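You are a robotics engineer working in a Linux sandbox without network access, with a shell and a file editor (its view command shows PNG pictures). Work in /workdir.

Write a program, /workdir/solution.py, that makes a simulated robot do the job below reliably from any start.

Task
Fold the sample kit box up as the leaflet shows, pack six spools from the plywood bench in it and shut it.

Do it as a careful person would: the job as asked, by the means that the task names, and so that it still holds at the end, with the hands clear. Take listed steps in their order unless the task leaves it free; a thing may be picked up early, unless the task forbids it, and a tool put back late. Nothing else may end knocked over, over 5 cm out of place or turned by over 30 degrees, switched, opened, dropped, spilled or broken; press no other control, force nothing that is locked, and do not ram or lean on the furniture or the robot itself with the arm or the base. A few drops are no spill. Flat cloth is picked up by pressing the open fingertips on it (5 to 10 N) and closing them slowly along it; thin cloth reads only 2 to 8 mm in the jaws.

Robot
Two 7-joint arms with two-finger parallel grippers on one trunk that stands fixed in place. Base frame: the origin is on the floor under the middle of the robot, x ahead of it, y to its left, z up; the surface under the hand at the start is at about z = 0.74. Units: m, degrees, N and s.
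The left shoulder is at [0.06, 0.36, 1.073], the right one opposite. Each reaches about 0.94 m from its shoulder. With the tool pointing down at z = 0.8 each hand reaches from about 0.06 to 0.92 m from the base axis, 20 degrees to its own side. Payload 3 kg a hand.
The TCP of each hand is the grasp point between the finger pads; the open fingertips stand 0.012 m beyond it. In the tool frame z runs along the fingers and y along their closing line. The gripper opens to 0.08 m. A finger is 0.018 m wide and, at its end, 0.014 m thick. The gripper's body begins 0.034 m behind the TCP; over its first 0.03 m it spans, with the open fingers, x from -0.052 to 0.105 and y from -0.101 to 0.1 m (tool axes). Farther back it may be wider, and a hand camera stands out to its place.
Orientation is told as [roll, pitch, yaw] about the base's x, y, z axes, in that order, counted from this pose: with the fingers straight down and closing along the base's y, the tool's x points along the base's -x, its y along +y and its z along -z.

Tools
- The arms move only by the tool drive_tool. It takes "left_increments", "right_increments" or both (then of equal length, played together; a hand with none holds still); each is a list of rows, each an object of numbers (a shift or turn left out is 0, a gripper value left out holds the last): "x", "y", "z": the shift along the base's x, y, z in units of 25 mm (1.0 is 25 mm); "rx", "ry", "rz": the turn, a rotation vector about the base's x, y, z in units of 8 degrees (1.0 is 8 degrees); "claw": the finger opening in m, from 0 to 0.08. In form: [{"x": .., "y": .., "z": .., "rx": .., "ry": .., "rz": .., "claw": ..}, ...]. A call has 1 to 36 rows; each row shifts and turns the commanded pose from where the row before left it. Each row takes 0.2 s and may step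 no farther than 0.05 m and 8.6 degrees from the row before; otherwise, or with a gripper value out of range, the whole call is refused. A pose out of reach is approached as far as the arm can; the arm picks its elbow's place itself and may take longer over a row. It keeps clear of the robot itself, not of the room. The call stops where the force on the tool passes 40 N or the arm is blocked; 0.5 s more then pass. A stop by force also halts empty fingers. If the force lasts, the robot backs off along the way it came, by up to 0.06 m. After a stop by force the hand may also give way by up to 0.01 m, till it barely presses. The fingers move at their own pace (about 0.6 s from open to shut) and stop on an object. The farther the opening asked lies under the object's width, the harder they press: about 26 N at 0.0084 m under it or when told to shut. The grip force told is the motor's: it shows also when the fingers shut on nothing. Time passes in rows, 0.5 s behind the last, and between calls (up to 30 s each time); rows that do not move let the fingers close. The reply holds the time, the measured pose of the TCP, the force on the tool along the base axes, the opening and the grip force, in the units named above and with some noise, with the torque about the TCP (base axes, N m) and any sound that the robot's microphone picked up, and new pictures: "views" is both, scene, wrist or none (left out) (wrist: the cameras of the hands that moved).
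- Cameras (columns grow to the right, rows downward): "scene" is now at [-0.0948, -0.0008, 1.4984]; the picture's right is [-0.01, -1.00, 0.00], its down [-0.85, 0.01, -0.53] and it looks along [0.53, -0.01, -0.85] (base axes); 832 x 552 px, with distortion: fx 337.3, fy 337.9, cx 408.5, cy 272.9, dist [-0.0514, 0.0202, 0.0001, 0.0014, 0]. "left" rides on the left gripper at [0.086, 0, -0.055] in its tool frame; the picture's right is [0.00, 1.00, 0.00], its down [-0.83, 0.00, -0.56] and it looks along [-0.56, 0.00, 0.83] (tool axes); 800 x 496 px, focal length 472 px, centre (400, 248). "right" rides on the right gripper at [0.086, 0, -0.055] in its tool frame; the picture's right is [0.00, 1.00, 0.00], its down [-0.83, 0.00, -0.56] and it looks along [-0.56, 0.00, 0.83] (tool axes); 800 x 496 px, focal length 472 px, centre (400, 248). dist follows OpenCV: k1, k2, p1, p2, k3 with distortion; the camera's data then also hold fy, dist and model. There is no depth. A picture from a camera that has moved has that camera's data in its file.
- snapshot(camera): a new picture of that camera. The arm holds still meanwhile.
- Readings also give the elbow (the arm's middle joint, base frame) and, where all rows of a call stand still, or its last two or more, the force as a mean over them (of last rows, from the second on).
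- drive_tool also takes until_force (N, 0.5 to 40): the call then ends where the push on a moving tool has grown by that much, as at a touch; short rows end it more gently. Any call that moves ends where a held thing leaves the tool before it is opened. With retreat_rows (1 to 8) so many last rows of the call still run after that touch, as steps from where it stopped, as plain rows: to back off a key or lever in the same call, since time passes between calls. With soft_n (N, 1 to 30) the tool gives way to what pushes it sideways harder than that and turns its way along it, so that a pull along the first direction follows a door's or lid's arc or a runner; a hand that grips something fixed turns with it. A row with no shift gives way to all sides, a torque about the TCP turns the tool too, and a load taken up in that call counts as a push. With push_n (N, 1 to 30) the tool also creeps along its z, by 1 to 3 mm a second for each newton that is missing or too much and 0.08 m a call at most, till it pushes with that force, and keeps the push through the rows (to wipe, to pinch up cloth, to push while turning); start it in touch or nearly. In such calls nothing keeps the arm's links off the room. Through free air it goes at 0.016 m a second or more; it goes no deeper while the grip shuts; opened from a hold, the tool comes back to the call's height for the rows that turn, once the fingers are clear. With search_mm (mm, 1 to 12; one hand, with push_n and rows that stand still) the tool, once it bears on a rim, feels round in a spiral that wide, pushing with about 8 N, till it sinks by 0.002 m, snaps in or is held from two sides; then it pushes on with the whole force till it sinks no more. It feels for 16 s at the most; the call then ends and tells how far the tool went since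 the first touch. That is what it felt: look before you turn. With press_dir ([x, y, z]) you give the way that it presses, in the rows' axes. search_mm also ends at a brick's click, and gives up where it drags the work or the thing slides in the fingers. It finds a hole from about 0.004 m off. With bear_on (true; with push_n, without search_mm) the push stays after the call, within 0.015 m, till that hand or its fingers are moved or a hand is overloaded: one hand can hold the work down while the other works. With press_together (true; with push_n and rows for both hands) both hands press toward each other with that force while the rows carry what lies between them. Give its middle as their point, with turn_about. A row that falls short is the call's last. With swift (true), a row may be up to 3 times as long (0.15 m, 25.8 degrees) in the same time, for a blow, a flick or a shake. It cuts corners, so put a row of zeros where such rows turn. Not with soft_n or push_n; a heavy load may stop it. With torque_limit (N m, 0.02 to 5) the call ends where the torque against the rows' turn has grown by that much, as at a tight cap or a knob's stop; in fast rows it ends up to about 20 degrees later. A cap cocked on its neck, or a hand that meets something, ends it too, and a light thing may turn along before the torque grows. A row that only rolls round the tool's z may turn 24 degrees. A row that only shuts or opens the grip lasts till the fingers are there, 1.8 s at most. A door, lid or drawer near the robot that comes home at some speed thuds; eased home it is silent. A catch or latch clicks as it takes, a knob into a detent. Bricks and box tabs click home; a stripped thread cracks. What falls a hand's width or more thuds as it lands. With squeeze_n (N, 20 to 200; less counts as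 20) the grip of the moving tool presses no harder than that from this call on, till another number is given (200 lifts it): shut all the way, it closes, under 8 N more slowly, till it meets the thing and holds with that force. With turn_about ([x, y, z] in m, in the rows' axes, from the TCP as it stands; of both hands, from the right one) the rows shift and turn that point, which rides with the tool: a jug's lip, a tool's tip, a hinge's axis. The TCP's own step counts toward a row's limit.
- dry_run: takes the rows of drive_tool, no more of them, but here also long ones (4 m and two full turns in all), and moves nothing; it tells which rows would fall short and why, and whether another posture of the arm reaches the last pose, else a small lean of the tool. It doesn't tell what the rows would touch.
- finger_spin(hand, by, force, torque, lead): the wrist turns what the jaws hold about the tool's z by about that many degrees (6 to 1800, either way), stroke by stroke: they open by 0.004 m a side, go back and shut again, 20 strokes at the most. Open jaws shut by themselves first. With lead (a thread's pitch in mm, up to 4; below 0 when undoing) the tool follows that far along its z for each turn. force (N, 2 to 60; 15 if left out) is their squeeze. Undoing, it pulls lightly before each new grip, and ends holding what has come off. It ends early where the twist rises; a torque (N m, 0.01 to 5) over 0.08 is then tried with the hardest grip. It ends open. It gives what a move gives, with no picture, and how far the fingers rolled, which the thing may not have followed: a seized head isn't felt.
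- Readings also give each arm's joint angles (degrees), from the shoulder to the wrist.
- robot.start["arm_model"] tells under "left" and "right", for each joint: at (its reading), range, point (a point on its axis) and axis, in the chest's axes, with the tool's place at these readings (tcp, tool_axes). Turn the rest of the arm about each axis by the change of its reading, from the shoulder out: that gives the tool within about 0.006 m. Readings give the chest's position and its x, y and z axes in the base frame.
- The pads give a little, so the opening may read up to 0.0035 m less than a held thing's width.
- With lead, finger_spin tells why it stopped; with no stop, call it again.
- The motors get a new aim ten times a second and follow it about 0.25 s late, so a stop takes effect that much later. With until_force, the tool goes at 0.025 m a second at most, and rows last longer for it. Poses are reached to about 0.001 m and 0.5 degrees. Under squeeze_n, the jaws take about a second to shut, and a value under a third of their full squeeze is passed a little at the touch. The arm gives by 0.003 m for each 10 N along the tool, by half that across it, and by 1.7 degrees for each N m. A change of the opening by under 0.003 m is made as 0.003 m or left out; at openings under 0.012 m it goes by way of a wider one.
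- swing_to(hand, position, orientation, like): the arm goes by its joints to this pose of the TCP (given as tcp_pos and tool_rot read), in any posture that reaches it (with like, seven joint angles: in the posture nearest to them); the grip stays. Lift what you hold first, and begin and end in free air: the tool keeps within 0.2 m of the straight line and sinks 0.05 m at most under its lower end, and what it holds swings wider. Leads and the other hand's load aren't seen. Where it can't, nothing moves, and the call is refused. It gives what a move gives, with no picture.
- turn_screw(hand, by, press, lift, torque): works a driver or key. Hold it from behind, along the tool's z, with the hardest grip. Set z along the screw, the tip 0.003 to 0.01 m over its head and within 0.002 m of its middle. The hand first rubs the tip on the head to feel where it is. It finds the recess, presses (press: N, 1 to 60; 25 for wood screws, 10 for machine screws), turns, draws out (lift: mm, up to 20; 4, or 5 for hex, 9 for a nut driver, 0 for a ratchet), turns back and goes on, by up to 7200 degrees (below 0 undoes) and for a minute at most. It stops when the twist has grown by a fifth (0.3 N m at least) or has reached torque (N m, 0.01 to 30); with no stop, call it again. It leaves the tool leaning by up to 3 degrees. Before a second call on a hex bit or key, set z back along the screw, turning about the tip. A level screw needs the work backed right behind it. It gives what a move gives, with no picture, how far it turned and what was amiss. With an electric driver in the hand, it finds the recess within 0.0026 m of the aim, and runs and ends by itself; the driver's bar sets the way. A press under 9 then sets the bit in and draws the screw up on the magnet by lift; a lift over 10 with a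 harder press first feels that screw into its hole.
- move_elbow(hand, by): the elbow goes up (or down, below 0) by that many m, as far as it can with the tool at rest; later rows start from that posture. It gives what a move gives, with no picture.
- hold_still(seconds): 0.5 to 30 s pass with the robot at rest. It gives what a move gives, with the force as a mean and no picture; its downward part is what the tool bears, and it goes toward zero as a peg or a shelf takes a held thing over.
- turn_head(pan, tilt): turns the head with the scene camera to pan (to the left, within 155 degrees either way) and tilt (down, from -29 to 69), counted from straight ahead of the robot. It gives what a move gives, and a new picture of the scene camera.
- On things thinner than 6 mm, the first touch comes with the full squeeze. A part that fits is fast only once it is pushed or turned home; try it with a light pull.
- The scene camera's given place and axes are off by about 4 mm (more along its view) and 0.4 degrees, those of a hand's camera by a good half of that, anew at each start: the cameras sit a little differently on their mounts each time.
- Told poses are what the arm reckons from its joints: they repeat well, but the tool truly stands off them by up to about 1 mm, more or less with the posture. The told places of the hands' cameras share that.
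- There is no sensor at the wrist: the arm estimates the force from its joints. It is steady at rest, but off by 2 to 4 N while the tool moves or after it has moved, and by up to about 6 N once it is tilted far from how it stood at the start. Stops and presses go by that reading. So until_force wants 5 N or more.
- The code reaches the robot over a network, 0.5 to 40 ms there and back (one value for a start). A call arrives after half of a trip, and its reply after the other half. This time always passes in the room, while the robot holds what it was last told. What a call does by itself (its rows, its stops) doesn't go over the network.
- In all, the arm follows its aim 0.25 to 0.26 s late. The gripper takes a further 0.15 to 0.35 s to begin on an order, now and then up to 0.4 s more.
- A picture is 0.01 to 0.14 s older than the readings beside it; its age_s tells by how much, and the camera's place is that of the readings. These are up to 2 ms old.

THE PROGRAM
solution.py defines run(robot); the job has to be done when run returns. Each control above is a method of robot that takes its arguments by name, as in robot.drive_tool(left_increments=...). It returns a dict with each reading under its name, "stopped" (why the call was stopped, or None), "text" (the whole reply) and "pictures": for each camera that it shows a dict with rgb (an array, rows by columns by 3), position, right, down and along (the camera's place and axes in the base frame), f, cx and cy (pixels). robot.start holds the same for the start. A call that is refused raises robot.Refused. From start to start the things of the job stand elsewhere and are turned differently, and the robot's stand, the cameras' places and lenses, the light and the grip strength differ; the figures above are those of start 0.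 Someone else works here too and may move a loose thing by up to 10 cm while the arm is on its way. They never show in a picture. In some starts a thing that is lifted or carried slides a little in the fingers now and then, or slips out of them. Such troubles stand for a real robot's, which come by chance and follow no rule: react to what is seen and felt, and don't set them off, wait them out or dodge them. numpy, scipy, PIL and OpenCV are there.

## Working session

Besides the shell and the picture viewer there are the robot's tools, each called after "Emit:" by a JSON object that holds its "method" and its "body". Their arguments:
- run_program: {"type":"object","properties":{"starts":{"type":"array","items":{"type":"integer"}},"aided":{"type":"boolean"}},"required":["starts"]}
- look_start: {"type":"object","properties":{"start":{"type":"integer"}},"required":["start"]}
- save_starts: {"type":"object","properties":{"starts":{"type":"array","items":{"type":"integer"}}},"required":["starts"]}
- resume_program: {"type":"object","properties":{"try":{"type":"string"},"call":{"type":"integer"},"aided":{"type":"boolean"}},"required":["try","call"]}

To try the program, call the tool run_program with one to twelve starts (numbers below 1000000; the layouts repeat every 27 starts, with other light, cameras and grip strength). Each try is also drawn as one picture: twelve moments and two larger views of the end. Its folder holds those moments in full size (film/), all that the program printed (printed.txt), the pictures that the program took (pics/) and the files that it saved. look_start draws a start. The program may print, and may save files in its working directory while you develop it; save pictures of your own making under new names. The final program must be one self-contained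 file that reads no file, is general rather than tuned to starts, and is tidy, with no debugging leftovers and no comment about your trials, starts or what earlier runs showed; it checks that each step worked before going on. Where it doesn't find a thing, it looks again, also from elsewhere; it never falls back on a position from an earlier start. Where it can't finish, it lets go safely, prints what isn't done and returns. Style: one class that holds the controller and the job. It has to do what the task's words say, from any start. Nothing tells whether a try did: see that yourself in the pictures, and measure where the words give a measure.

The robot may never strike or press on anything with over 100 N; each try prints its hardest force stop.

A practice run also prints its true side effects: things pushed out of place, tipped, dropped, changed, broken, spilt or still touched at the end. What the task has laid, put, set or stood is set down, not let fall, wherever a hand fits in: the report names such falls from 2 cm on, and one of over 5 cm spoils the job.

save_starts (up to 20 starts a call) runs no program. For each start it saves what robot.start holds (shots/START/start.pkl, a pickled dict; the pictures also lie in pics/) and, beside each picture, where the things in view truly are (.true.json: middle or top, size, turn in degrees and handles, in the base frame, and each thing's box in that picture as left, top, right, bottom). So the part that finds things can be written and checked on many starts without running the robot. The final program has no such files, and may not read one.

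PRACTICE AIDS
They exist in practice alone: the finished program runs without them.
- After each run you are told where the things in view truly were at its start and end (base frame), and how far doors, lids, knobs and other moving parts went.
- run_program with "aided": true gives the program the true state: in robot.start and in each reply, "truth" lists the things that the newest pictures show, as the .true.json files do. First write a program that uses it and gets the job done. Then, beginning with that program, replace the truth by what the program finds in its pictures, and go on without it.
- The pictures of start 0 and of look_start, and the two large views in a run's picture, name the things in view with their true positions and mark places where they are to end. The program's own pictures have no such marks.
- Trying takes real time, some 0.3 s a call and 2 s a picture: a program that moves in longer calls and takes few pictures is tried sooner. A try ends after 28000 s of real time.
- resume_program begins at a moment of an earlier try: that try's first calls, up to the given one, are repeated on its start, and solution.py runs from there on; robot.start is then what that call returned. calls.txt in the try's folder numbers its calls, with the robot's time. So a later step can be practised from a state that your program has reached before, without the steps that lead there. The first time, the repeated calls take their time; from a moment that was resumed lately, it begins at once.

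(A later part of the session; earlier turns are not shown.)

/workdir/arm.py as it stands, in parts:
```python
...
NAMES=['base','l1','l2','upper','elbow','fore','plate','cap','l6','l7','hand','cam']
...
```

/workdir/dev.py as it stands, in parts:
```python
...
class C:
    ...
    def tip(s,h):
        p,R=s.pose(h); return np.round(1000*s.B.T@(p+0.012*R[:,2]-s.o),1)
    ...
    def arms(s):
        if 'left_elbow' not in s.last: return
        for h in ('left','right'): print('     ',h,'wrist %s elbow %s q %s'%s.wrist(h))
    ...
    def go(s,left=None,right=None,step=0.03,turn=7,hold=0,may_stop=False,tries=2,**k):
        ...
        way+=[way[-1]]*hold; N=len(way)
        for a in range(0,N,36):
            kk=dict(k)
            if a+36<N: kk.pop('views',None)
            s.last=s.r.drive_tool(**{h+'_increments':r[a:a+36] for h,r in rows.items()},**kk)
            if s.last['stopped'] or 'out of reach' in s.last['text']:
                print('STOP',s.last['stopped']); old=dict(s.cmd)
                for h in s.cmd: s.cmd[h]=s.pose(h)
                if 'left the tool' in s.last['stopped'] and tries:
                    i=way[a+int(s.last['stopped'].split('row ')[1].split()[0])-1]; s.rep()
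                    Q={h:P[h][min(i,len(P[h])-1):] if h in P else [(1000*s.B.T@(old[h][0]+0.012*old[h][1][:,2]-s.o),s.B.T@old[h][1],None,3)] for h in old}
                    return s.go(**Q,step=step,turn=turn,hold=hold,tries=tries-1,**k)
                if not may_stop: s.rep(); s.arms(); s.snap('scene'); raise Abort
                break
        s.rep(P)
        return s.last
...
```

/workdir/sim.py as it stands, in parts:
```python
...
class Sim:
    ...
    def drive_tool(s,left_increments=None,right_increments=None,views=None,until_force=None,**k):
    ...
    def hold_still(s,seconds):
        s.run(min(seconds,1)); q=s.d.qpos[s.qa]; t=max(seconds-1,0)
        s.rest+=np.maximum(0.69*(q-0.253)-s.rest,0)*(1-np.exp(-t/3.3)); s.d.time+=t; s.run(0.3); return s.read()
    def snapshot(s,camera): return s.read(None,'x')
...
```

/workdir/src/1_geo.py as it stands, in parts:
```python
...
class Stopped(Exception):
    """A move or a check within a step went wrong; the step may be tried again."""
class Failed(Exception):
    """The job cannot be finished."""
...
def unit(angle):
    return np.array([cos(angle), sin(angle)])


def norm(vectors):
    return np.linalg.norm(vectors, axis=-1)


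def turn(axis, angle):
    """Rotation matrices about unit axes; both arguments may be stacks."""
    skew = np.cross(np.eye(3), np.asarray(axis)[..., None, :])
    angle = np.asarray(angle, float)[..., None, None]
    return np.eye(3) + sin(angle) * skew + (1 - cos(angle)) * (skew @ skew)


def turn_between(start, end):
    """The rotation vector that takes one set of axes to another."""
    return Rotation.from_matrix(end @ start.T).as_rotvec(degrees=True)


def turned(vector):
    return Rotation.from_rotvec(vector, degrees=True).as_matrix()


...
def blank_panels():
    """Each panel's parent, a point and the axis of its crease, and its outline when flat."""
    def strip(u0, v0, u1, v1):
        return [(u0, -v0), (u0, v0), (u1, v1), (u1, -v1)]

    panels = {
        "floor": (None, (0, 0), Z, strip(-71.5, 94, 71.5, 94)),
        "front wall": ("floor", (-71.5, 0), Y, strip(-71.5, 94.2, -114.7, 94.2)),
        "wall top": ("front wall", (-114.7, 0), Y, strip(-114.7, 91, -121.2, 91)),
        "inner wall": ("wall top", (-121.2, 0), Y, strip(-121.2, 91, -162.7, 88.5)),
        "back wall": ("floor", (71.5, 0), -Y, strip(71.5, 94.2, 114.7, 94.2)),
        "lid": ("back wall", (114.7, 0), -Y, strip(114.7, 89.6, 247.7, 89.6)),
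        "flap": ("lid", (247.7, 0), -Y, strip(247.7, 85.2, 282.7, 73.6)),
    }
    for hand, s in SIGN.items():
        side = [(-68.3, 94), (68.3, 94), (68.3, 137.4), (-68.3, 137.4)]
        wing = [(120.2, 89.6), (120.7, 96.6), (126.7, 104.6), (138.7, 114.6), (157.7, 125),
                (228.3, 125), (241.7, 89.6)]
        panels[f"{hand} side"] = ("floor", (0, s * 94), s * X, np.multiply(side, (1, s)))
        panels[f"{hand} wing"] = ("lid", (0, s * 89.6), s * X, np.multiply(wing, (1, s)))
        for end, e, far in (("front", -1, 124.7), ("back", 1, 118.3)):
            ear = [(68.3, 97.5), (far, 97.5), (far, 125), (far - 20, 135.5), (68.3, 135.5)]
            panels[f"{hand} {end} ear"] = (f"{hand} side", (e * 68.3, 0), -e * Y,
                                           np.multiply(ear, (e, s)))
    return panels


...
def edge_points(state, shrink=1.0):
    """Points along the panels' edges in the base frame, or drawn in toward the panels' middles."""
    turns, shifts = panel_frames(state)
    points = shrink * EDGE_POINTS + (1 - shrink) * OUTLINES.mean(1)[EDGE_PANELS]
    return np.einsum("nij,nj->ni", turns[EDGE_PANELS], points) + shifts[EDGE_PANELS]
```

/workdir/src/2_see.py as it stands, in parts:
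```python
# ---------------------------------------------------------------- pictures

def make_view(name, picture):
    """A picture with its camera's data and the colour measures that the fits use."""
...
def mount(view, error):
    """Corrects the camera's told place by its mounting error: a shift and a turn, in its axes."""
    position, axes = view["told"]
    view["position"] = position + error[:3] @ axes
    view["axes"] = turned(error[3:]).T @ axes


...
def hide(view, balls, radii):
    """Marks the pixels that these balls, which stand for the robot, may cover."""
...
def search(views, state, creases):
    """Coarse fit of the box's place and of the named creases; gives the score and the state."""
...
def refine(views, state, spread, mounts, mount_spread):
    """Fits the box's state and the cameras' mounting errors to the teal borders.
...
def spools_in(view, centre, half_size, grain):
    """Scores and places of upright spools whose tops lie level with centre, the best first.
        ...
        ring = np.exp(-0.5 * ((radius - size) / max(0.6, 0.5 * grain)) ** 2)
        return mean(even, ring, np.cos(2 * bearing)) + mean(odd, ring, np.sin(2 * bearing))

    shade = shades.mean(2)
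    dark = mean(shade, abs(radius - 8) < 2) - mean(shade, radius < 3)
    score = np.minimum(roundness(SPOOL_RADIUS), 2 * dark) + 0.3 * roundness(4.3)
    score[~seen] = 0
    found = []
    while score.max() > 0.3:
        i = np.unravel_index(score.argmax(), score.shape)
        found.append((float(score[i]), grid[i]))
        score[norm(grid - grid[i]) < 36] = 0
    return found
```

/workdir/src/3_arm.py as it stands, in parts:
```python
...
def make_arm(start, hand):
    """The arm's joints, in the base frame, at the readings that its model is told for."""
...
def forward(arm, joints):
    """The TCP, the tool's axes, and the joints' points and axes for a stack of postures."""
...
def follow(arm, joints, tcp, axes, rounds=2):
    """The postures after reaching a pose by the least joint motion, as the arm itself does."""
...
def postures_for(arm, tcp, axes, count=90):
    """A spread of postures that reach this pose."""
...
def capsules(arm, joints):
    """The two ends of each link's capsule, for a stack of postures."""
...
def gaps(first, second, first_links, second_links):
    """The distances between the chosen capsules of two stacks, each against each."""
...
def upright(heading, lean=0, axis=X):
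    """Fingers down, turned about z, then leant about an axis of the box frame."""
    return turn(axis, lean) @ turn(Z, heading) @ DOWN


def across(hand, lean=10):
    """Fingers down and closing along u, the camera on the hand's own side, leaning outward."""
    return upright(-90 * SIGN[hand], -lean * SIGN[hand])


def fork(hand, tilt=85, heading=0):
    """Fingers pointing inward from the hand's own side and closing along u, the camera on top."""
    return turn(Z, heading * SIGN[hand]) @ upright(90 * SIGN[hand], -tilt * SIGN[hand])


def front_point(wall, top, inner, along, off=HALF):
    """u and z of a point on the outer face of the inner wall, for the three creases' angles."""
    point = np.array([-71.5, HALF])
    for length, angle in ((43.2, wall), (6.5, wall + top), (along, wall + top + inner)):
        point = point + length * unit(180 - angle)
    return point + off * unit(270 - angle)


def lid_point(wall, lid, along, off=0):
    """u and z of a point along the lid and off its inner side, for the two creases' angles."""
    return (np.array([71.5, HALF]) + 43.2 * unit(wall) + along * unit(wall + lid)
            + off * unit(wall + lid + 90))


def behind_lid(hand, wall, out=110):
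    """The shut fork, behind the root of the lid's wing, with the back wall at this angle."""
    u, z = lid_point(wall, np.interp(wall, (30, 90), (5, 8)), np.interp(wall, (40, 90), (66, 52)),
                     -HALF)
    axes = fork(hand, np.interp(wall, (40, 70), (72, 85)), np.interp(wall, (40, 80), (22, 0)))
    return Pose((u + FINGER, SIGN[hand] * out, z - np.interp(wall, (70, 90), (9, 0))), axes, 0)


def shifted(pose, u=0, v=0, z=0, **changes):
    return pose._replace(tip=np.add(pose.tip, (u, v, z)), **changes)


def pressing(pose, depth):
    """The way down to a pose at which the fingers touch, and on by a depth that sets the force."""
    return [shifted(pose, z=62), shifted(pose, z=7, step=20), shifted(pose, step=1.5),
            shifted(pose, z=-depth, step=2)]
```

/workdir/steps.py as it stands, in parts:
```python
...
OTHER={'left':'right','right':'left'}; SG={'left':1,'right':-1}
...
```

```bash
cd /workdir && sed -i 's/while score.max() > 0.3:/while score.max() > 0.55:/; s/score\[norm(grid - grid\[i\]) < 36\] = 0/score[norm(grid - grid[i]) < 41] = 0/' src/2_see.py && cat > src/4_ctl.py <<'E'
# ---------------------------------------------------------------- the job

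CAMERAS = ("scene", "left", "right")
MOUNT_SPREAD = {"scene": np.array([4, 4, 6, 0.45, 0.45, 0.45]),
                **{hand: np.repeat([2.5, 0.25], 3) for hand in HANDS}}
FRONT = ("front wall", "wall top", "inner wall")
PLACES = [(u, v) for u in (27, -23) for v in (52, -52, 0)]   # for the spools, in the box frame


class BoxPacker:
    """Holds the robot, what is known of the box and the spools, and the steps of the job."""

    def __init__(self, robot):
        self.robot = robot
        self.reading = robot.start
        self.arms = {hand: make_arm(robot.start, hand) for hand in HANDS}
        self.aims = {hand: self.measured(hand) for hand in HANDS}
        self.mounts = {name: np.zeros(6) for name in CAMERAS}
        self.box = np.r_[450.0, 0.0, 740.0, np.zeros(len(NAMES))]
        self.views = []
        self.spools = []         # base-frame places of the tops of the spools seen last
        self.parks = {}          # where each hand's TCP waits between steps
        self.leaflet = np.inf    # x of the leaflet's foot
        self.script = None       # the rows of a step, while it is only being rehearsed
        self.carrying = False

    # ------------------------------------------------------------ frames and readings

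    def measured(self, hand):
        angles = self.reading[f"{hand}_tool_rot"]
        return (1000 * np.array(self.reading[f"{hand}_tcp_pos"]),
                Rotation.from_euler("xyz", angles, degrees=True).as_matrix() @ DOWN)

    def joints(self, hand):
        return np.array([self.reading[f"{hand}_joint angles"]], float)

    def opening(self, hand):
        return 1000 * self.reading[f"{hand}_opening"]

    def force(self, hand):
        return np.array(self.reading[f"{hand}_wrist_force"]) @ turn(Z, self.box[3])

    def angle(self, crease):
        return self.box[SLOT[crease]]

    def in_box(self, points):
        return (points - self.box[:3]) @ turn(Z, self.box[3])

    def in_base(self, pose):
        heading = turn(Z, self.box[3])
        axes = heading @ pose.axes
        return self.box[:3] + heading @ pose.tip - TIP * axes[:, 2], axes

    def here(self, hand):
        """The hand's pose in the box frame."""
        tcp, axes = self.measured(hand) if self.script is None else self.aims[hand]
        return Pose(self.in_box(tcp + TIP * axes[:, 2]),
                    turn(Z, -self.box[3]) @ self.aims[hand][1])

    def require(self, condition, trouble):
        if self.script is None and not condition:
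            raise Stopped(trouble)

    # ------------------------------------------------------------ moving

    def go(self, paths, step=30, hold=0, **options):
        """Takes each hand through its poses, all hands in time with each other."""
        goals = []
        for i in range(max(map(len, paths.values()))):
            poses = {hand: path[min(i, len(path) - 1)] for hand, path in paths.items()}
            goals.append(({hand: (*self.in_base(pose), pose.claw) for hand, pose in poses.items()},
                          min(pose.step or step for pose in poses.values())))
        self.travel(goals + goals[-1:] * hold, **options)

    def travel(self, goals, **options):
        """Cuts the way through goals in the base frame into rows, and drives or records them."""
        rows, aims = [], dict(self.aims)
        for goal, step in goals:
            for hand, (_, axes, _) in goal.items():
                if aims[hand] is None:
                    aims[hand] = self.parks[hand], axes
                    self.script.insert(0, {hand: (*aims[hand], None)})
            ways = {hand: (tcp - aims[hand][0], turn_between(aims[hand][1], axes))
                    for hand, (tcp, axes, _) in goal.items()}
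            step = step if self.script is None else 30
            count = int(max(np.ceil(max(norm(shift) / step, norm(spin) / 8, 1) - 1e-6)
                            for shift, spin in ways.values()))
            rows += [{hand: (aims[hand][0] + shift * k / count,
                             turned(spin * k / count) @ aims[hand][1], goal[hand][2])
                      for hand, (shift, spin) in ways.items()} for k in range(1, count + 1)]
            aims.update({hand: aim[:2] for hand, aim in goal.items()})
        if self.script is None:
            self.drive(rows, **options)
        else:
            self.script += rows
            self.aims = aims

    def drive(self, rows, **options):
        """Plays rows of aims. Card that slides out from between the fingers is no reason to end."""
        resumed = 0
        while rows:
            batch, rows = rows[:36], rows[36:]
            increments = {f"{hand}_increments": [] for hand in batch[0]}
            for row in batch:
                for hand, (tcp, axes, claw) in row.items():
                    change = np.r_[(tcp - self.aims[hand][0]) / 25,
                                   turn_between(self.aims[hand][1], axes) / 8]
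                    increment = dict(zip(("x", "y", "z", "rx", "ry", "rz"), change.tolist()))
                    if claw is not None:
                        increment["claw"] = float(np.clip(claw, 0, 80)) / 1000
                    increments[f"{hand}_increments"].append(increment)
                    self.aims[hand] = tcp, axes
            self.reading = self.robot.drive_tool(**increments, **options)
            why = self.reading["stopped"]
            if not why:
                if any(norm(self.measured(hand)[0] - self.aims[hand][0]) > 20 for hand in HANDS):
                    self.aims = {hand: self.measured(hand) for hand in HANDS}
                    raise Stopped("a pose was out of reach")
                continue
            still = {hand: (*aim, None) for hand, aim in self.aims.items() if hand not in batch[0]}
            self.aims = {hand: self.measured(hand) for hand in HANDS}
            if "left the tool" not in why or self.carrying or resumed == 3:
                raise Stopped(why)
            resumed += 1
            done = int(why.split("row ")[1].split()[0]) - 1
            if still:
                self.travel([(still, 3)])
            self.travel([(batch[done], 5)])
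            rows = batch[done + 1:] + rows

    def wait(self, seconds):
        if self.script is None:
            self.reading = self.robot.hold_still(seconds=seconds)

    def lifted(self, hand, height):
        """The way straight up from where the hand is."""
        pose = self.here(hand)
        return [shifted(pose, z=2), shifted(pose, z=height - pose.tip[2])]

    def park(self, hands=HANDS):
        away = [hand for hand in hands if norm(self.aims[hand][0] - self.parks[hand]) > 1]
        if away:
            self.travel([({hand: (self.parks[hand], self.aims[hand][1], None) for hand in away}, 45)])

    def back_off(self):
        """Lets go of whatever is held, draws the fingers back and parks the hands."""
        self.carrying = False
        for _ in range(3):
            self.aims = {hand: self.measured(hand) for hand in HANDS}
            away = [hand for hand in HANDS if norm(self.aims[hand][0] - self.parks[hand]) > 20]
            try:
                for hand in sorted(away, key=lambda hand: -self.aims[hand][0][2]):
                    pose = self.here(hand)._replace(claw=self.opening(hand) + 14)
                    drawn = shifted(pose, *(-50 * pose.axes[:, 2]))
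                    self.go({hand: [shifted(pose, z=1)] * 4 + [drawn._replace(step=8)]})
                return self.park()
            except Stopped as trouble:
                print(f"While backing off: {trouble}")

    # ------------------------------------------------------------ choosing postures

    def margins(self, hand, joints):
        """For each posture, in mm, the least room to joint limits, own arm, bench and leaflet."""
        arm = self.arms[hand]
        links = capsules(arm, joints)
        limit = np.minimum(joints - arm["limits"][:, 0], arm["limits"][:, 1] - joints).min(1)
        own = gaps(links, links, slice(6, None), slice(0, 3)).min((1, 2))
        bench = (links[:, 4:10, :, 2].min(2) - RADII[4:10]).min(1) - self.box[2] - SPOOL_HEIGHT
        ahead = links[:, 4:, :, [0, 2]] - (self.leaflet, self.box[2])
        slope = unit(70)
        leaflet = norm(ahead - np.clip(ahead @ slope, 0, 282)[..., None] * slope)
        leaflet = np.where((ahead @ unit(-20) > 0) & (ahead @ slope < 282), -leaflet, leaflet)
        leaflet = (leaflet.min(2) - RADII[4:]).min(1)
        side = 720 - abs(links[:, 4, :, 1]).max(1) - RADII[4]
        return np.array([3 * (limit - 1), own - 38, bench + 10, leaflet + 5, side]), links

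    def rehearse(self, step, arguments):
        """The aims that a step would take each of its hands through, from their parks and back."""
        aims, self.aims, self.script = self.aims, dict.fromkeys(HANDS), []
        try:
            step(*arguments)
            hands = [hand for hand in HANDS if self.aims[hand] is not None]
            self.park(hands)
            rows, now = [], {}
            for row in self.script:
                now = {**now, **row}
                if len(now) == len(hands) and (not rows or any(
                        norm(now[hand][0] - rows[-1][hand][0]) > 10
                        or abs(now[hand][1] - rows[-1][hand][1]).max() > 0.06 for hand in hands)):
                    rows.append(now)
            return {hand: [row[hand][:2] for row in rows] for hand in hands}
        finally:
            self.aims, self.script = aims, None

    def options_for(self, hand, path, keep=10):
        """The best postures to start a path in: the postures, their merits and their links."""
        arm, now = self.arms[hand], self.joints(hand)
        starts = postures_for(arm, *path[0])
        starts = np.r_[follow(arm, now, *path[0], 20), starts]
        merit = np.full(len(starts), 25.0)
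        for share in np.linspace(0.1, 0.9, 5):
            between = now + share * (starts - now)
            stray = forward(arm, between)[0] - path[0][0]
            merit = np.min([merit, self.margins(hand, between)[0].min(0) + 10,
                            150 - norm(stray), 55 + stray[:, 2]], 0)
        joints, track = starts, []
        for tcp, axes in path:
            joints = follow(arm, joints, tcp, axes)
            margins, links = self.margins(hand, joints)
            merit = np.min([merit, *margins, 30 - 10 * norm(forward(arm, joints)[0] - tcp)], 0)
            track.append(links)
        best = np.argsort(-merit + 0.02 * abs(starts - now).max(1))
        chosen = []
        for i in best:
            if len(chosen) < keep and all(abs(starts[i] - starts[j]).max() > 12 for j in chosen):
                chosen.append(i)
        return starts[chosen], merit[chosen], np.array(track)[:, chosen]

    def plan(self, paths):
        """The merit of the best pair of starting postures for these paths, and those postures."""
        found = {hand: self.options_for(hand, paths[hand]) if hand in paths else
                 (self.joints(hand), np.array([25.0]),
                  capsules(self.arms[hand], self.joints(hand))[None]) for hand in HANDS}
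        (lefts, left_merit, left), (rights, right_merit, right) = found["left"], found["right"]
        between = gaps(left[:, :, None], right[:, None], slice(5, None), slice(5, None))
        between[..., -2:, -2:] = np.inf  # the steps themselves keep the two hands apart
        merit = np.minimum(np.minimum(left_merit[:, None], right_merit),
                           between.min((0, 3, 4)) - 25)
        effort = (abs(lefts - self.joints("left")).max(1)[:, None]
                  + abs(rights - self.joints("right")).max(1))
        i, j = np.unravel_index((merit - 0.02 * effort).argmax(), merit.shape)
        return merit[i, j], {"left": lefts[i], "right": rights[j]}

    def perform(self, step, variants):
        """Does a step in the first of its variants that leaves the arms room, or else the best."""
        best = None
        for arguments in variants:
            paths = self.rehearse(step, arguments)
            merit, postures = self.plan(paths)
            if best is None or merit > best[0] + 2:
                best = merit, postures, paths, arguments
            if merit > 12:
                break
        self.require(best, "there is no room for the hand")
        _, postures, paths, arguments = best
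        for hand, path in paths.items():
            if abs(postures[hand] - self.joints(hand)).max() > 2:
                self.swing(hand, *path[0], postures[hand])
        step(*arguments)
        self.park()

    def swing(self, hand, tcp, axes, posture):
        angles = Rotation.from_matrix(axes @ DOWN).as_euler("xyz", degrees=True)
        self.reading = self.robot.swing_to(hand=hand, position=(tcp / 1000).tolist(),
                                           orientation=angles.tolist(), like=posture.tolist())
        self.aims[hand] = self.measured(hand) if self.reading["stopped"] else (tcp, axes)
        self.require(not self.reading["stopped"], self.reading["stopped"])

    # ------------------------------------------------------------ looking

    def photograph(self, cameras=CAMERAS):
        """New views, with the pixels marked that the robot itself may cover."""
        balls, radii = [], []
        for hand in HANDS:
            links = capsules(self.arms[hand], self.joints(hand))[0]
            for share in np.linspace(0, 1, 6):
                balls += list(links[:, 0] + share * (links[:, 1] - links[:, 0]))
                radii += list(RADII + 3)
            tcp, axes = self.measured(hand)
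            for aside, back, radius in ((7, -6, 12), (8, 3, 13), (14, 14, 15), (16, 28, 17)):
                balls += [tcp + axes @ (0, s * (self.opening(hand) / 2 + aside), -back)
                          for s in (1, -1)]
                radii += [radius] * 2
        views = []
        for name in cameras:
            views.append(make_view(name, self.robot.snapshot(camera=name)["pictures"][name]))
            mount(views[-1], self.mounts[name])
            hide(views[-1], np.array(balls), radii)
        return views

    def fit_box(self, views, guesses, creases=(), calibrate=False):
        """Fits the box to the views, from the likeliest guess. Tells whether they bear it out."""
        state = max((search(views, guess, creases) for guess in guesses), key=lambda x: x[0])[1]
        spread = np.r_[20, 20, 1.0 if calibrate else 0.02, 10, np.full(len(NAMES) - 1, 1.5)]
        if calibrate:
            spread[4:] = 0.05
        free = [SLOT[name] for name in creases]
        spread[free] = 12
        slack = {name: MOUNT_SPREAD[name] * (1 if calibrate else 0.05) for name in CAMERAS}
        fitted, mounts, expected, matched = refine(views, state, spread, self.mounts, slack)
        if matched.sum() < max(60, 0.55 * expected.sum()):
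            return False
        state[[0, 1, 3] + free] = fitted[[0, 1, 3] + free]
        if calibrate:
            state[2], self.mounts = fitted[2], mounts
        self.box = state
        return True

    def look(self, hoped=None):
        """Measures the box's place, and the angles of the creases that hoped gives a guess for."""
        if self.script is not None:
            return
        guesses = [self.box.copy()]
        if hoped:
            guesses.insert(0, self.box.copy())
            guesses[0][[SLOT[name] for name in hoped]] = list(hoped.values())
        self.views = self.photograph()
        self.require(self.fit_box(self.views, guesses, list(hoped or ())),
                     "the pictures do not show the box as it should be")

    def look_before_touching(self, hoped=None):
        before = self.box.copy()
        self.look(hoped)
        self.require(norm(self.box[:2] - before[:2]) < 20 and abs(self.box[3] - before[3]) < 6,
                     "the box has been moved")


E
cat > src/5_job.py <<'E'
    # ------------------------------------------------------------ finding the things

    def set_parks(self):
        self.parks = {hand: np.array([max(self.box[0], 470), self.box[1] + 250 * SIGN[hand],
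                                      self.box[2] + 250]) for hand in HANDS}

    def find_blank(self):
        """Finds the flat blank, and from several views of it how the cameras sit on the robot."""
        for attempt in range(3):
            views = self.photograph()
            guesses = [np.r_[x, y, 740, heading, np.zeros(len(NAMES) - 1)]
                       for x in (400, 550) for y in (-100, 100) for heading in (-15, 15)]
            if self.fit_box(views, [max((search(views[:1], guess, ()) for guess in guesses),
                                        key=lambda x: x[0])[1]], calibrate=True):
                break
            self.parks = {hand: self.aims[hand][0] + (0, 60 * SIGN[hand], 20) for hand in HANDS}
            self.park()
        else:
            raise Failed("the flat box was not found")
        self.leaflet = edge_points(self.box)[:, 0].max() + 5
        self.set_parks()
        self.park()
        near = self.parks["left"][0] - self.box[0]
        views = []
        for u, v, z, heading in ((near, 170, 200, 0), (near, 190, 190, 60), (near, 170, 180, 120)):
            self.go({hand: [Pose(turn(Z, -self.box[3]) @ (u, s * v, z),
                                 upright(-s * heading - self.box[3]))]
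                     for hand, s in SIGN.items()}, step=45)
            views += self.photograph(HANDS)
        self.park()
        self.views = self.photograph()
        self.mounts = {name: np.zeros(6) for name in CAMERAS}
        self.require(self.fit_box(views + self.views, [self.box], calibrate=True),
                     "the box was not seen well")

    def find_spools(self):
        """Lists the spools that the newest views show on the bench and in the box."""
        found = []
        for view in self.views:
            found += [(score + 0.2 * (view["name"] != "scene"), place) for score, place in
                      spools_in(view, self.box[:3] + (20, 0, SPOOL_HEIGHT), (300, 480), 2)]
        self.spools = []
        for _, place in sorted(found, key=lambda x: -x[0]):
            if not self.is_packed(place) and all(norm(place - other) > 38 for other in self.spools):
                self.spools.append(place)

    def is_packed(self, place):
        u, v, _ = self.in_box(place)
        return -70 < u < 72 and abs(v) < 94

    # ------------------------------------------------------------ the tray

    def take_edge(self, hand, edge, inward, axes, holder, push):
        """Sets the shut fingers on the bench and slides them against a flat panel's cut edge.

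        The other hand goes down its path meanwhile. Gives where the edge is and the height at
        which the fingertips just touch the bench.
        """
        outside = Pose(np.array([*edge, 0.0]) - 19 * inward, axes, 0)
        self.go({hand: [shifted(outside, z=62), shifted(outside, z=8, step=20),
                        shifted(outside, z=2, step=1.5), shifted(outside, z=-2, step=0.8)],
                 OTHER[hand]: holder})
        if self.script is not None:
            return np.array([*edge, 0.0])
        level = self.here(hand).tip[2] - 0.5
        self.require(abs(level) < 3.5, "the fingers did not reach the bench")
        outside = shifted(outside, z=level)
        self.go({hand: [shifted(outside, *inward)]})
        idle, advance = self.force(hand) @ inward, 5.0
        while advance < 16:
            self.go({hand: [shifted(outside, *(advance * inward))]}, step=2)
            felt = idle - self.force(hand) @ inward
            if felt > push:
                return outside.tip + inward * ((self.here(hand).tip - outside.tip) @ inward + FINGER)
            advance += min((push + 2.5 - felt) / 3.3, 2)
        raise Stopped("the card's edge was not felt")

    def fold_side(self, hand, u, attempt):
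        """Pries a side up by its edge, gets a finger behind it and bends it well over."""
        s, name, holder = SIGN[hand], f"{hand} side", OTHER[hand]
        hinge, level = 94.0, 0.0
        hold = pressing(Pose((u, -s * 50, 3), across(holder, 12), 50), 8)

        def at(angle, radius, off=HALF, lower=0, lean=0):
            axes = upright(0, -s * lean)
            corner = (u, s * (hinge + radius * cos(angle) + off * sin(angle)),
                      level + HALF + radius * sin(angle) - off * cos(angle) - lower)
            return Pose(corner + s * FINGER * axes[:, 1], axes, 0)

        def over(angle):
            return at(angle, 33, lean=np.interp(angle, (80, 120), (0, 18)))

        self.go({hand: [Pose((u, s * 158, 75), upright(0), 0)], holder: hold[:1]}, step=45)
        self.look_before_touching()
        if self.angle(name) < 10:
            _, edge, level = self.take_edge(hand, (u, s * 137.4), -s * Y, upright(0), hold,
                                            5.5 + 1.5 * attempt)
            hinge = abs(edge) - 43.4
            self.go({hand: [at(angle, 39.9 - 0.4 * attempt, 0.65) for angle in range(3, 40, 3)]},
                    step=4, hold=4)
            self.go({hand: [at(24, 45), at(12, 46), at(3, 46)]}, step=10)
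            self.look({name: 15})
            self.require(self.angle(name) > 8, f"the {name} slipped off the finger")
            start = 12
        else:
            start = min(self.angle(name), 80) - 3
            low = at(start - 6, 47, lower=4 * (start > 20))
            self.go({hand: [shifted(low, z=60), shifted(low, z=20), shifted(low, z=10), low],
                     holder: hold})
        path = [at(angle, 42.4, lower=np.interp(angle, (12, 50, 80), (7, 5, 9)))
                for angle in np.arange(start, 81, 6)]
        end = 155 + 4 * attempt * (start > 60)
        self.go({hand: path + [over(angle) for angle in (90, 100, 110, 120, 128, 133, 138, 143, 148,
                                                         152, end)]}, step=7)
        self.wait(10)
        self.go({hand: [over(135), over(120), over(100), Pose((u, s * 135, 40), upright(0)),
                        Pose((u, s * 150, 80), upright(0))]}, step=20)
        self.go({holder: self.lifted(holder, 80)})

    def fold_ears(self, hand, ends, hold_at, attempt):
        """Grips the ears of one side in turn and swings them in about their creases."""
        s, holder = SIGN[hand], OTHER[hand]
        if hold_at == "lid":
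            hold = pressing(Pose((170, -s * 80, 3), across(holder, 12), 50), 6)
        else:
            hold = pressing(Pose((-115, -s * 78, 3), upright(90 * s, -12, Y), 0), 7)

        def at(e, angle, claw, out=0, z=26):
            radius = 40 if e > 0 else 45
            return Pose((e * (68.3 + radius * cos(angle)), s * (94 - radius * sin(angle)), z)
                        + out * np.array([e * sin(angle), s * cos(angle), 0]),
                        upright(-s * (angle if e > 0 else 180 - angle)), claw)

        for i, end in enumerate(ends):
            e = 1 if end == "back" else -1
            start = max(self.angle(f"{hand} {end} ear"), 0)
            wide = 16 if start < 10 else 0
            if i == 0:
                self.go({hand: [at(e, start, 44, wide, 75)], holder: hold[:1]}, step=45)
                self.look_before_touching()
                self.go({holder: hold})
            self.go({hand: [at(e, start, 44, wide, 70)]
                     + [at(e, start, claw, wide * share) for claw, share in
                        ((44, 1), (30, 0.6), (14, 0.25), (0, 0.12), (0, 0.06), (0, 0))]}, hold=1)
            self.require(0.8 < self.opening(hand) < 6, f"the {hand} {end} ear is not in the grip")
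            last = 150 + 5 * attempt
            self.go({hand: [at(e, angle, 0) for angle in np.linspace(start, last, 20)]})
            self.wait(4)
            self.go({hand: [at(e, angle, 0) for angle in np.linspace(last, 100, 8)[1:]]
                     + [at(e, 100, 16)] * 3 + [at(e, 100, 16, 0, 70)]})
        self.go({holder: self.lifted(holder, 80)})

    def roll_front(self, hand, heading, attempt):
        """Pries the front up, rolls it in over the ears and pinches its tabs into their slots."""
        s, holder = SIGN[hand], OTHER[hand]
        hold = pressing(Pose((50, -s * 8, 5), turn(Y, 28) @ upright(s * heading), 30), 8)
        axes, v, offset, level = across(hand, 0), s * 50, 0.0, 0.0

        def at(point, claw=0):
            return Pose((point[0] + offset - FINGER - claw / 2, v, point[1] + level), axes, claw)

        def under(wall, top, out):
            return front_point(wall, top, top, 41.5 + out) - (0, 11)

        def pinch(inner, along, spare):
            u, z = front_point(90, 90, inner, along)
            return at((-73.2 - spare + FINGER + u + 73.2 + spare, z), u + 73.2 + spare)

        self.go({hand: [Pose((-182, v, 80), axes, 0)], holder: hold[:1]}, step=45)
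        self.look_before_touching()
        if self.angle("front wall") < 15:
            edge, _, level = self.take_edge(hand, (-164.5, v), X, axes, hold, 5.5 + 1.5 * attempt)
            offset = edge + 163.8
            self.go({hand: [at(front_point(wall, min(0.7 * wall, 12), min(0.6 * wall, 11),
                                           np.interp(wall, (0, 25), (38.3, 40)) - 0.4 * attempt, 0.65))
                            for wall in [*np.arange(1, 15, 1.5), *range(16, 57, 3)]]},
                    step=7, hold=3)
            top, axes = front_point(55, 12, 11, 40, 0.65), across(hand, 12)
            self.go({hand: [at(top + (-8, 2)), at(top + (-24, 0)), at(under(19, 0, 9) + (0, 30)),
                            at(under(19, 0, 9))]}, step=20)
            self.look({"front wall": 19, "wall top": 3, "inner wall": 0})
            self.require(self.angle("front wall") > 11, "the front slipped off the finger")
        else:
            axes = across(hand, 12)
            low = at(under(19, 0, 9))
            self.go({hand: [shifted(low, z=60), shifted(low, z=20), shifted(low, z=10), low],
                     holder: hold})
        self.go({hand: [at(under(wall, top, -1), np.clip(2 * (wall - 40), 0, 40)) for wall, top in
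                        ((19, 2), (22, 4), (26, 7), (32, 9), (38, 10), (44, 10), (50, 10), (56, 10),
                         (62, 10), (68, 11))]
                 + [at(front_point(wall, top, 10, 32), 40) for wall, top in
                    ((74, 12), (80, 13), (86, 14), (90, 17))]
                 + [at(front_point(90, top, 14, along), 40) for top, along in
                    ((24, 32), (32, 33), (40, 34), (50, 35), (60, 36), (68, 37), (76, 38))]}, step=7)
        self.go({hand: [self.pinching(at, inner, along, 3) for inner, along in
                        ((0, 28), (10, 30), (20, 32), (30, 34), (40, 35), (50, 36), (60, 37),
                         (66, 37))]}, step=3)
        self.go({hand: [self.pinching(at, 66, 37, 0)._replace(claw=0)]}, hold=3)
        home = self.pinching(at, 90, 36, 0)._replace(claw=0)
        self.go({hand: [home]}, step=2, hold=3)
        pinched = self.opening(hand)
        self.go({hand: [home._replace(claw=24)] * 5 + [shifted(home, z=60, claw=24)]})
        self.require(pinched < 13, "the inner wall's tabs did not reach their slots")
        self.press_front(hand, holder)

    @staticmethod
    def pinching(at, inner, along, spare):
        """The pose with one finger on the inner wall and the other just off the front wall."""
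        u, z = front_point(90, 90, inner, along)
        claw = u + 73.2 + spare
        return at((u + FINGER, z), claw)

    def press_front(self, hand, holder=None):
        """Presses on the top of the rolled front until its tabs are home."""
        pose = Pose((-65, SIGN[hand] * 45, 46), across(hand, 12), 0)
        self.go({hand: [shifted(pose, z=28)] * 3 + [shifted(pose, z=6), shifted(pose, z=-9, step=2)]},
                hold=3)
        self.go({hand: self.lifted(hand, 90)})
        if holder:
            self.go({holder: self.lifted(holder, 90)})

    # ------------------------------------------------------------ the lid

    @staticmethod
    def on_floor(hand):
        return pressing(Pose((-30, SIGN[hand] * 12, 3), upright(0, -9, Y), 70), 7)

    def raise_back(self, hand):
        """Tips the tray to get a hand under the lid, which then bends the back wall up."""
        s, holder = SIGN[hand], OTHER[hand]
        pivot = np.array([-72.85, 0, 0])

        def tipped(angle, claw, z=0):
            tilt = turn(Y, -angle)
            return Pose(pivot + tilt @ ((-68.3, -s * 10, 20 + z) - pivot),
                        tilt @ across(holder, 10), claw)

        waiting = behind_lid(hand, 46, 165)
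        self.go({holder: [tipped(0, 30, 60)], hand: [shifted(waiting, z=50)]}, step=45)
        self.look_before_touching()
        self.go({holder: [tipped(0, 30, 45), tipped(0, 30), tipped(0, 16), tipped(0, 0)],
                 hand: [waiting]}, hold=3)
        self.require(6 < self.opening(holder) < 13, "the front wall is not in the grip")
        self.go({holder: [tipped(angle, 0, 0.5) for angle in np.linspace(0, 23, 7)]})
        self.go({hand: [behind_lid(hand, 46)]})
        shares = np.linspace(0, 1, 9)[1:]
        self.go({holder: [tipped(23 * (1 - share), 0, -3 * share ** 4) for share in shares],
                 hand: [behind_lid(hand, 46 + 4 * share) for share in shares]}, step=10)
        self.go({hand: [behind_lid(hand, wall) for wall in np.linspace(50, 94, 9)]}, step=12)
        self.wait(3)
        self.go({hand: [behind_lid(hand, wall) for wall in np.linspace(90, 36, 6)]
                 + [behind_lid(hand, 36, 165)]}, step=20)
        self.go({holder: [tipped(0, 0)] + [tipped(0, 30)] * 3 + [tipped(0, 30, 70)],
                 hand: [behind_lid(hand, 36, 165)] * 4 + [shifted(behind_lid(hand, 36, 165), z=50)]})

    def fold_wing(self, hand, attempt):
        """Stands the lid up, sweeps its wing round with one finger and pinches it to the lid."""
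        s, holder = SIGN[hand], OTHER[hand]
        hold = self.on_floor(holder)

        def at(inward, ahead, claw):
            return Pose((71.5 - ahead + claw / 2, s * (89.6 - inward), 96.5), fork(hand), claw)

        def on_wing(angle, radius):
            return (-radius * cos(angle) - HALF * sin(angle), radius * sin(angle) - HALF * cos(angle))

        wall = min(self.angle("back wall"), 60) - 5
        self.go({hand: [shifted(behind_lid(hand, wall, 160), z=50)], holder: [shifted(hold[0], z=20)]},
                step=45)
        self.look_before_touching()
        self.go({hand: [behind_lid(hand, wall, 160), behind_lid(hand, wall)], holder: hold})
        self.go({hand: [behind_lid(hand, angle) for angle in np.linspace(wall, 90, 9)]}, step=12)
        path = [at(-29, -8, 0)]
        for angle, radius, give, claw in ((12, 29, 10, 0), (25, 29, 10, 0), (38, 30, 10, 10),
                                          (50, 31, 9, 20), (62, 32, 8, 30), (74, 33, 7, 40),
                                          (85, 34, 6, 40)):
            inward, ahead = on_wing(angle, radius)
            path.append(at(inward, ahead + give - FINGER, claw))
        self.go({hand: path}, step=4)
        path = []
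        for angle, radius, give, spare in ((100, 22, 5, 14), (110, 22, 4, 10), (120, 23, 3, 6),
                                           (130, 23, 2, 2), (138, 23, 1, 0), (145, 23, 0, 0)):
            inward, ahead = on_wing(angle, radius)
            path.append(at(inward + 1, ahead + give, ahead + HALF + spare))
        self.go({hand: path}, step=3)
        self.go({hand: [path[-1]._replace(claw=10.5 - 2 * attempt)]}, hold=3)
        self.wait(4)
        self.go({hand: [at(17, 30, 60), at(17, 35, 80), at(17, 35, 80), at(-60, 35, 80)]})
        self.go({holder: self.lifted(holder, 90)})

    def fold_flap(self, hand, clamp):
        """One hand clamps the upright lid by its flat wing; the other bends the flap forward."""
        s, hold = SIGN[clamp], self.on_floor(hand)
        crease = np.array([79, 177.0])

        def under(wall, claw, out=92):
            u, z = lid_point(wall, 0, 108, -HALF)
            return Pose((u - claw / 2, s * out, z - np.interp(wall, (70, 86), (9, 0))),
                        fork(clamp), claw)

        def on_flap(angle, radius):
            return crease + radius * unit(90 + angle) + HALF * unit(angle)

        def at(point, claw):
            return Pose((point[0], s * 64, point[1]), across(hand, 12), claw)

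        def behind(angle, radius, claw):
            return at(on_flap(angle, radius) + (FINGER + claw / 2, 0), claw)

        def astride(angle):
            claw = crease[0] + HALF + 16 - on_flap(angle, 24)[0]
            return at(on_flap(angle, 24) + (claw / 2, -1), claw)

        wall = min(self.angle("back wall"), 60) - 5
        self.go({clamp: [shifted(under(wall, 80, 165), z=30)], hand: [shifted(hold[0], z=20)]}, step=45)
        self.look_before_touching()
        self.go({clamp: [under(wall, 80, 160), under(wall, 80)], hand: hold})
        gripped = Pose((79, s * 85, 151), fork(clamp), 0)
        self.go({clamp: [under(angle, 80) for angle in np.linspace(wall, 70, 5)]
                 + [under(78, 50, 88), under(85, 20, 85), gripped]}, step=12, hold=4)
        self.require(0.8 < self.opening(clamp) < 6, "the lid is not in the grip")
        above = shifted(behind(0, 28, 0), u=10, v=-s * 128, z=45)
        self.go({hand: self.lifted(hand, 70) + [
            Pose((-60, -s * 40, 150), upright(0), 0), Pose((-50, -s * 40, 260), upright(45 * s), 0),
            above]}, step=45)
        s = -s
        self.go({hand: [shifted(behind(0, 28, 0), u=10)]})
        self.go({hand: [behind(*values) for values in ((12, 28, 0), (25, 28, 0), (38, 29, 10),
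                                                       (50, 30, 20), (62, 31, 30), (74, 33, 40),
                                                       (85, 34, 40))]}, step=4)
        bent = astride(100)
        self.go({hand: [astride(90), bent]}, step=3)
        self.wait(4)
        self.go({hand: [shifted(bent, u=-10, z=14, claw=55), shifted(bent, u=-20, z=26, claw=80),
                        shifted(bent, u=-20, z=30), shifted(bent, u=-20, z=60)]})
        s = -s
        self.go({clamp: [gripped._replace(claw=80)] * 2 + [shifted(gripped, u=40, z=-5, claw=80),
                         Pose((165, s * 98, 100), fork(clamp)), Pose((165, s * 165, 100), fork(clamp)),
                         Pose((150, s * 175, 150), fork(clamp))]})

E
```

```text
(no output)
```

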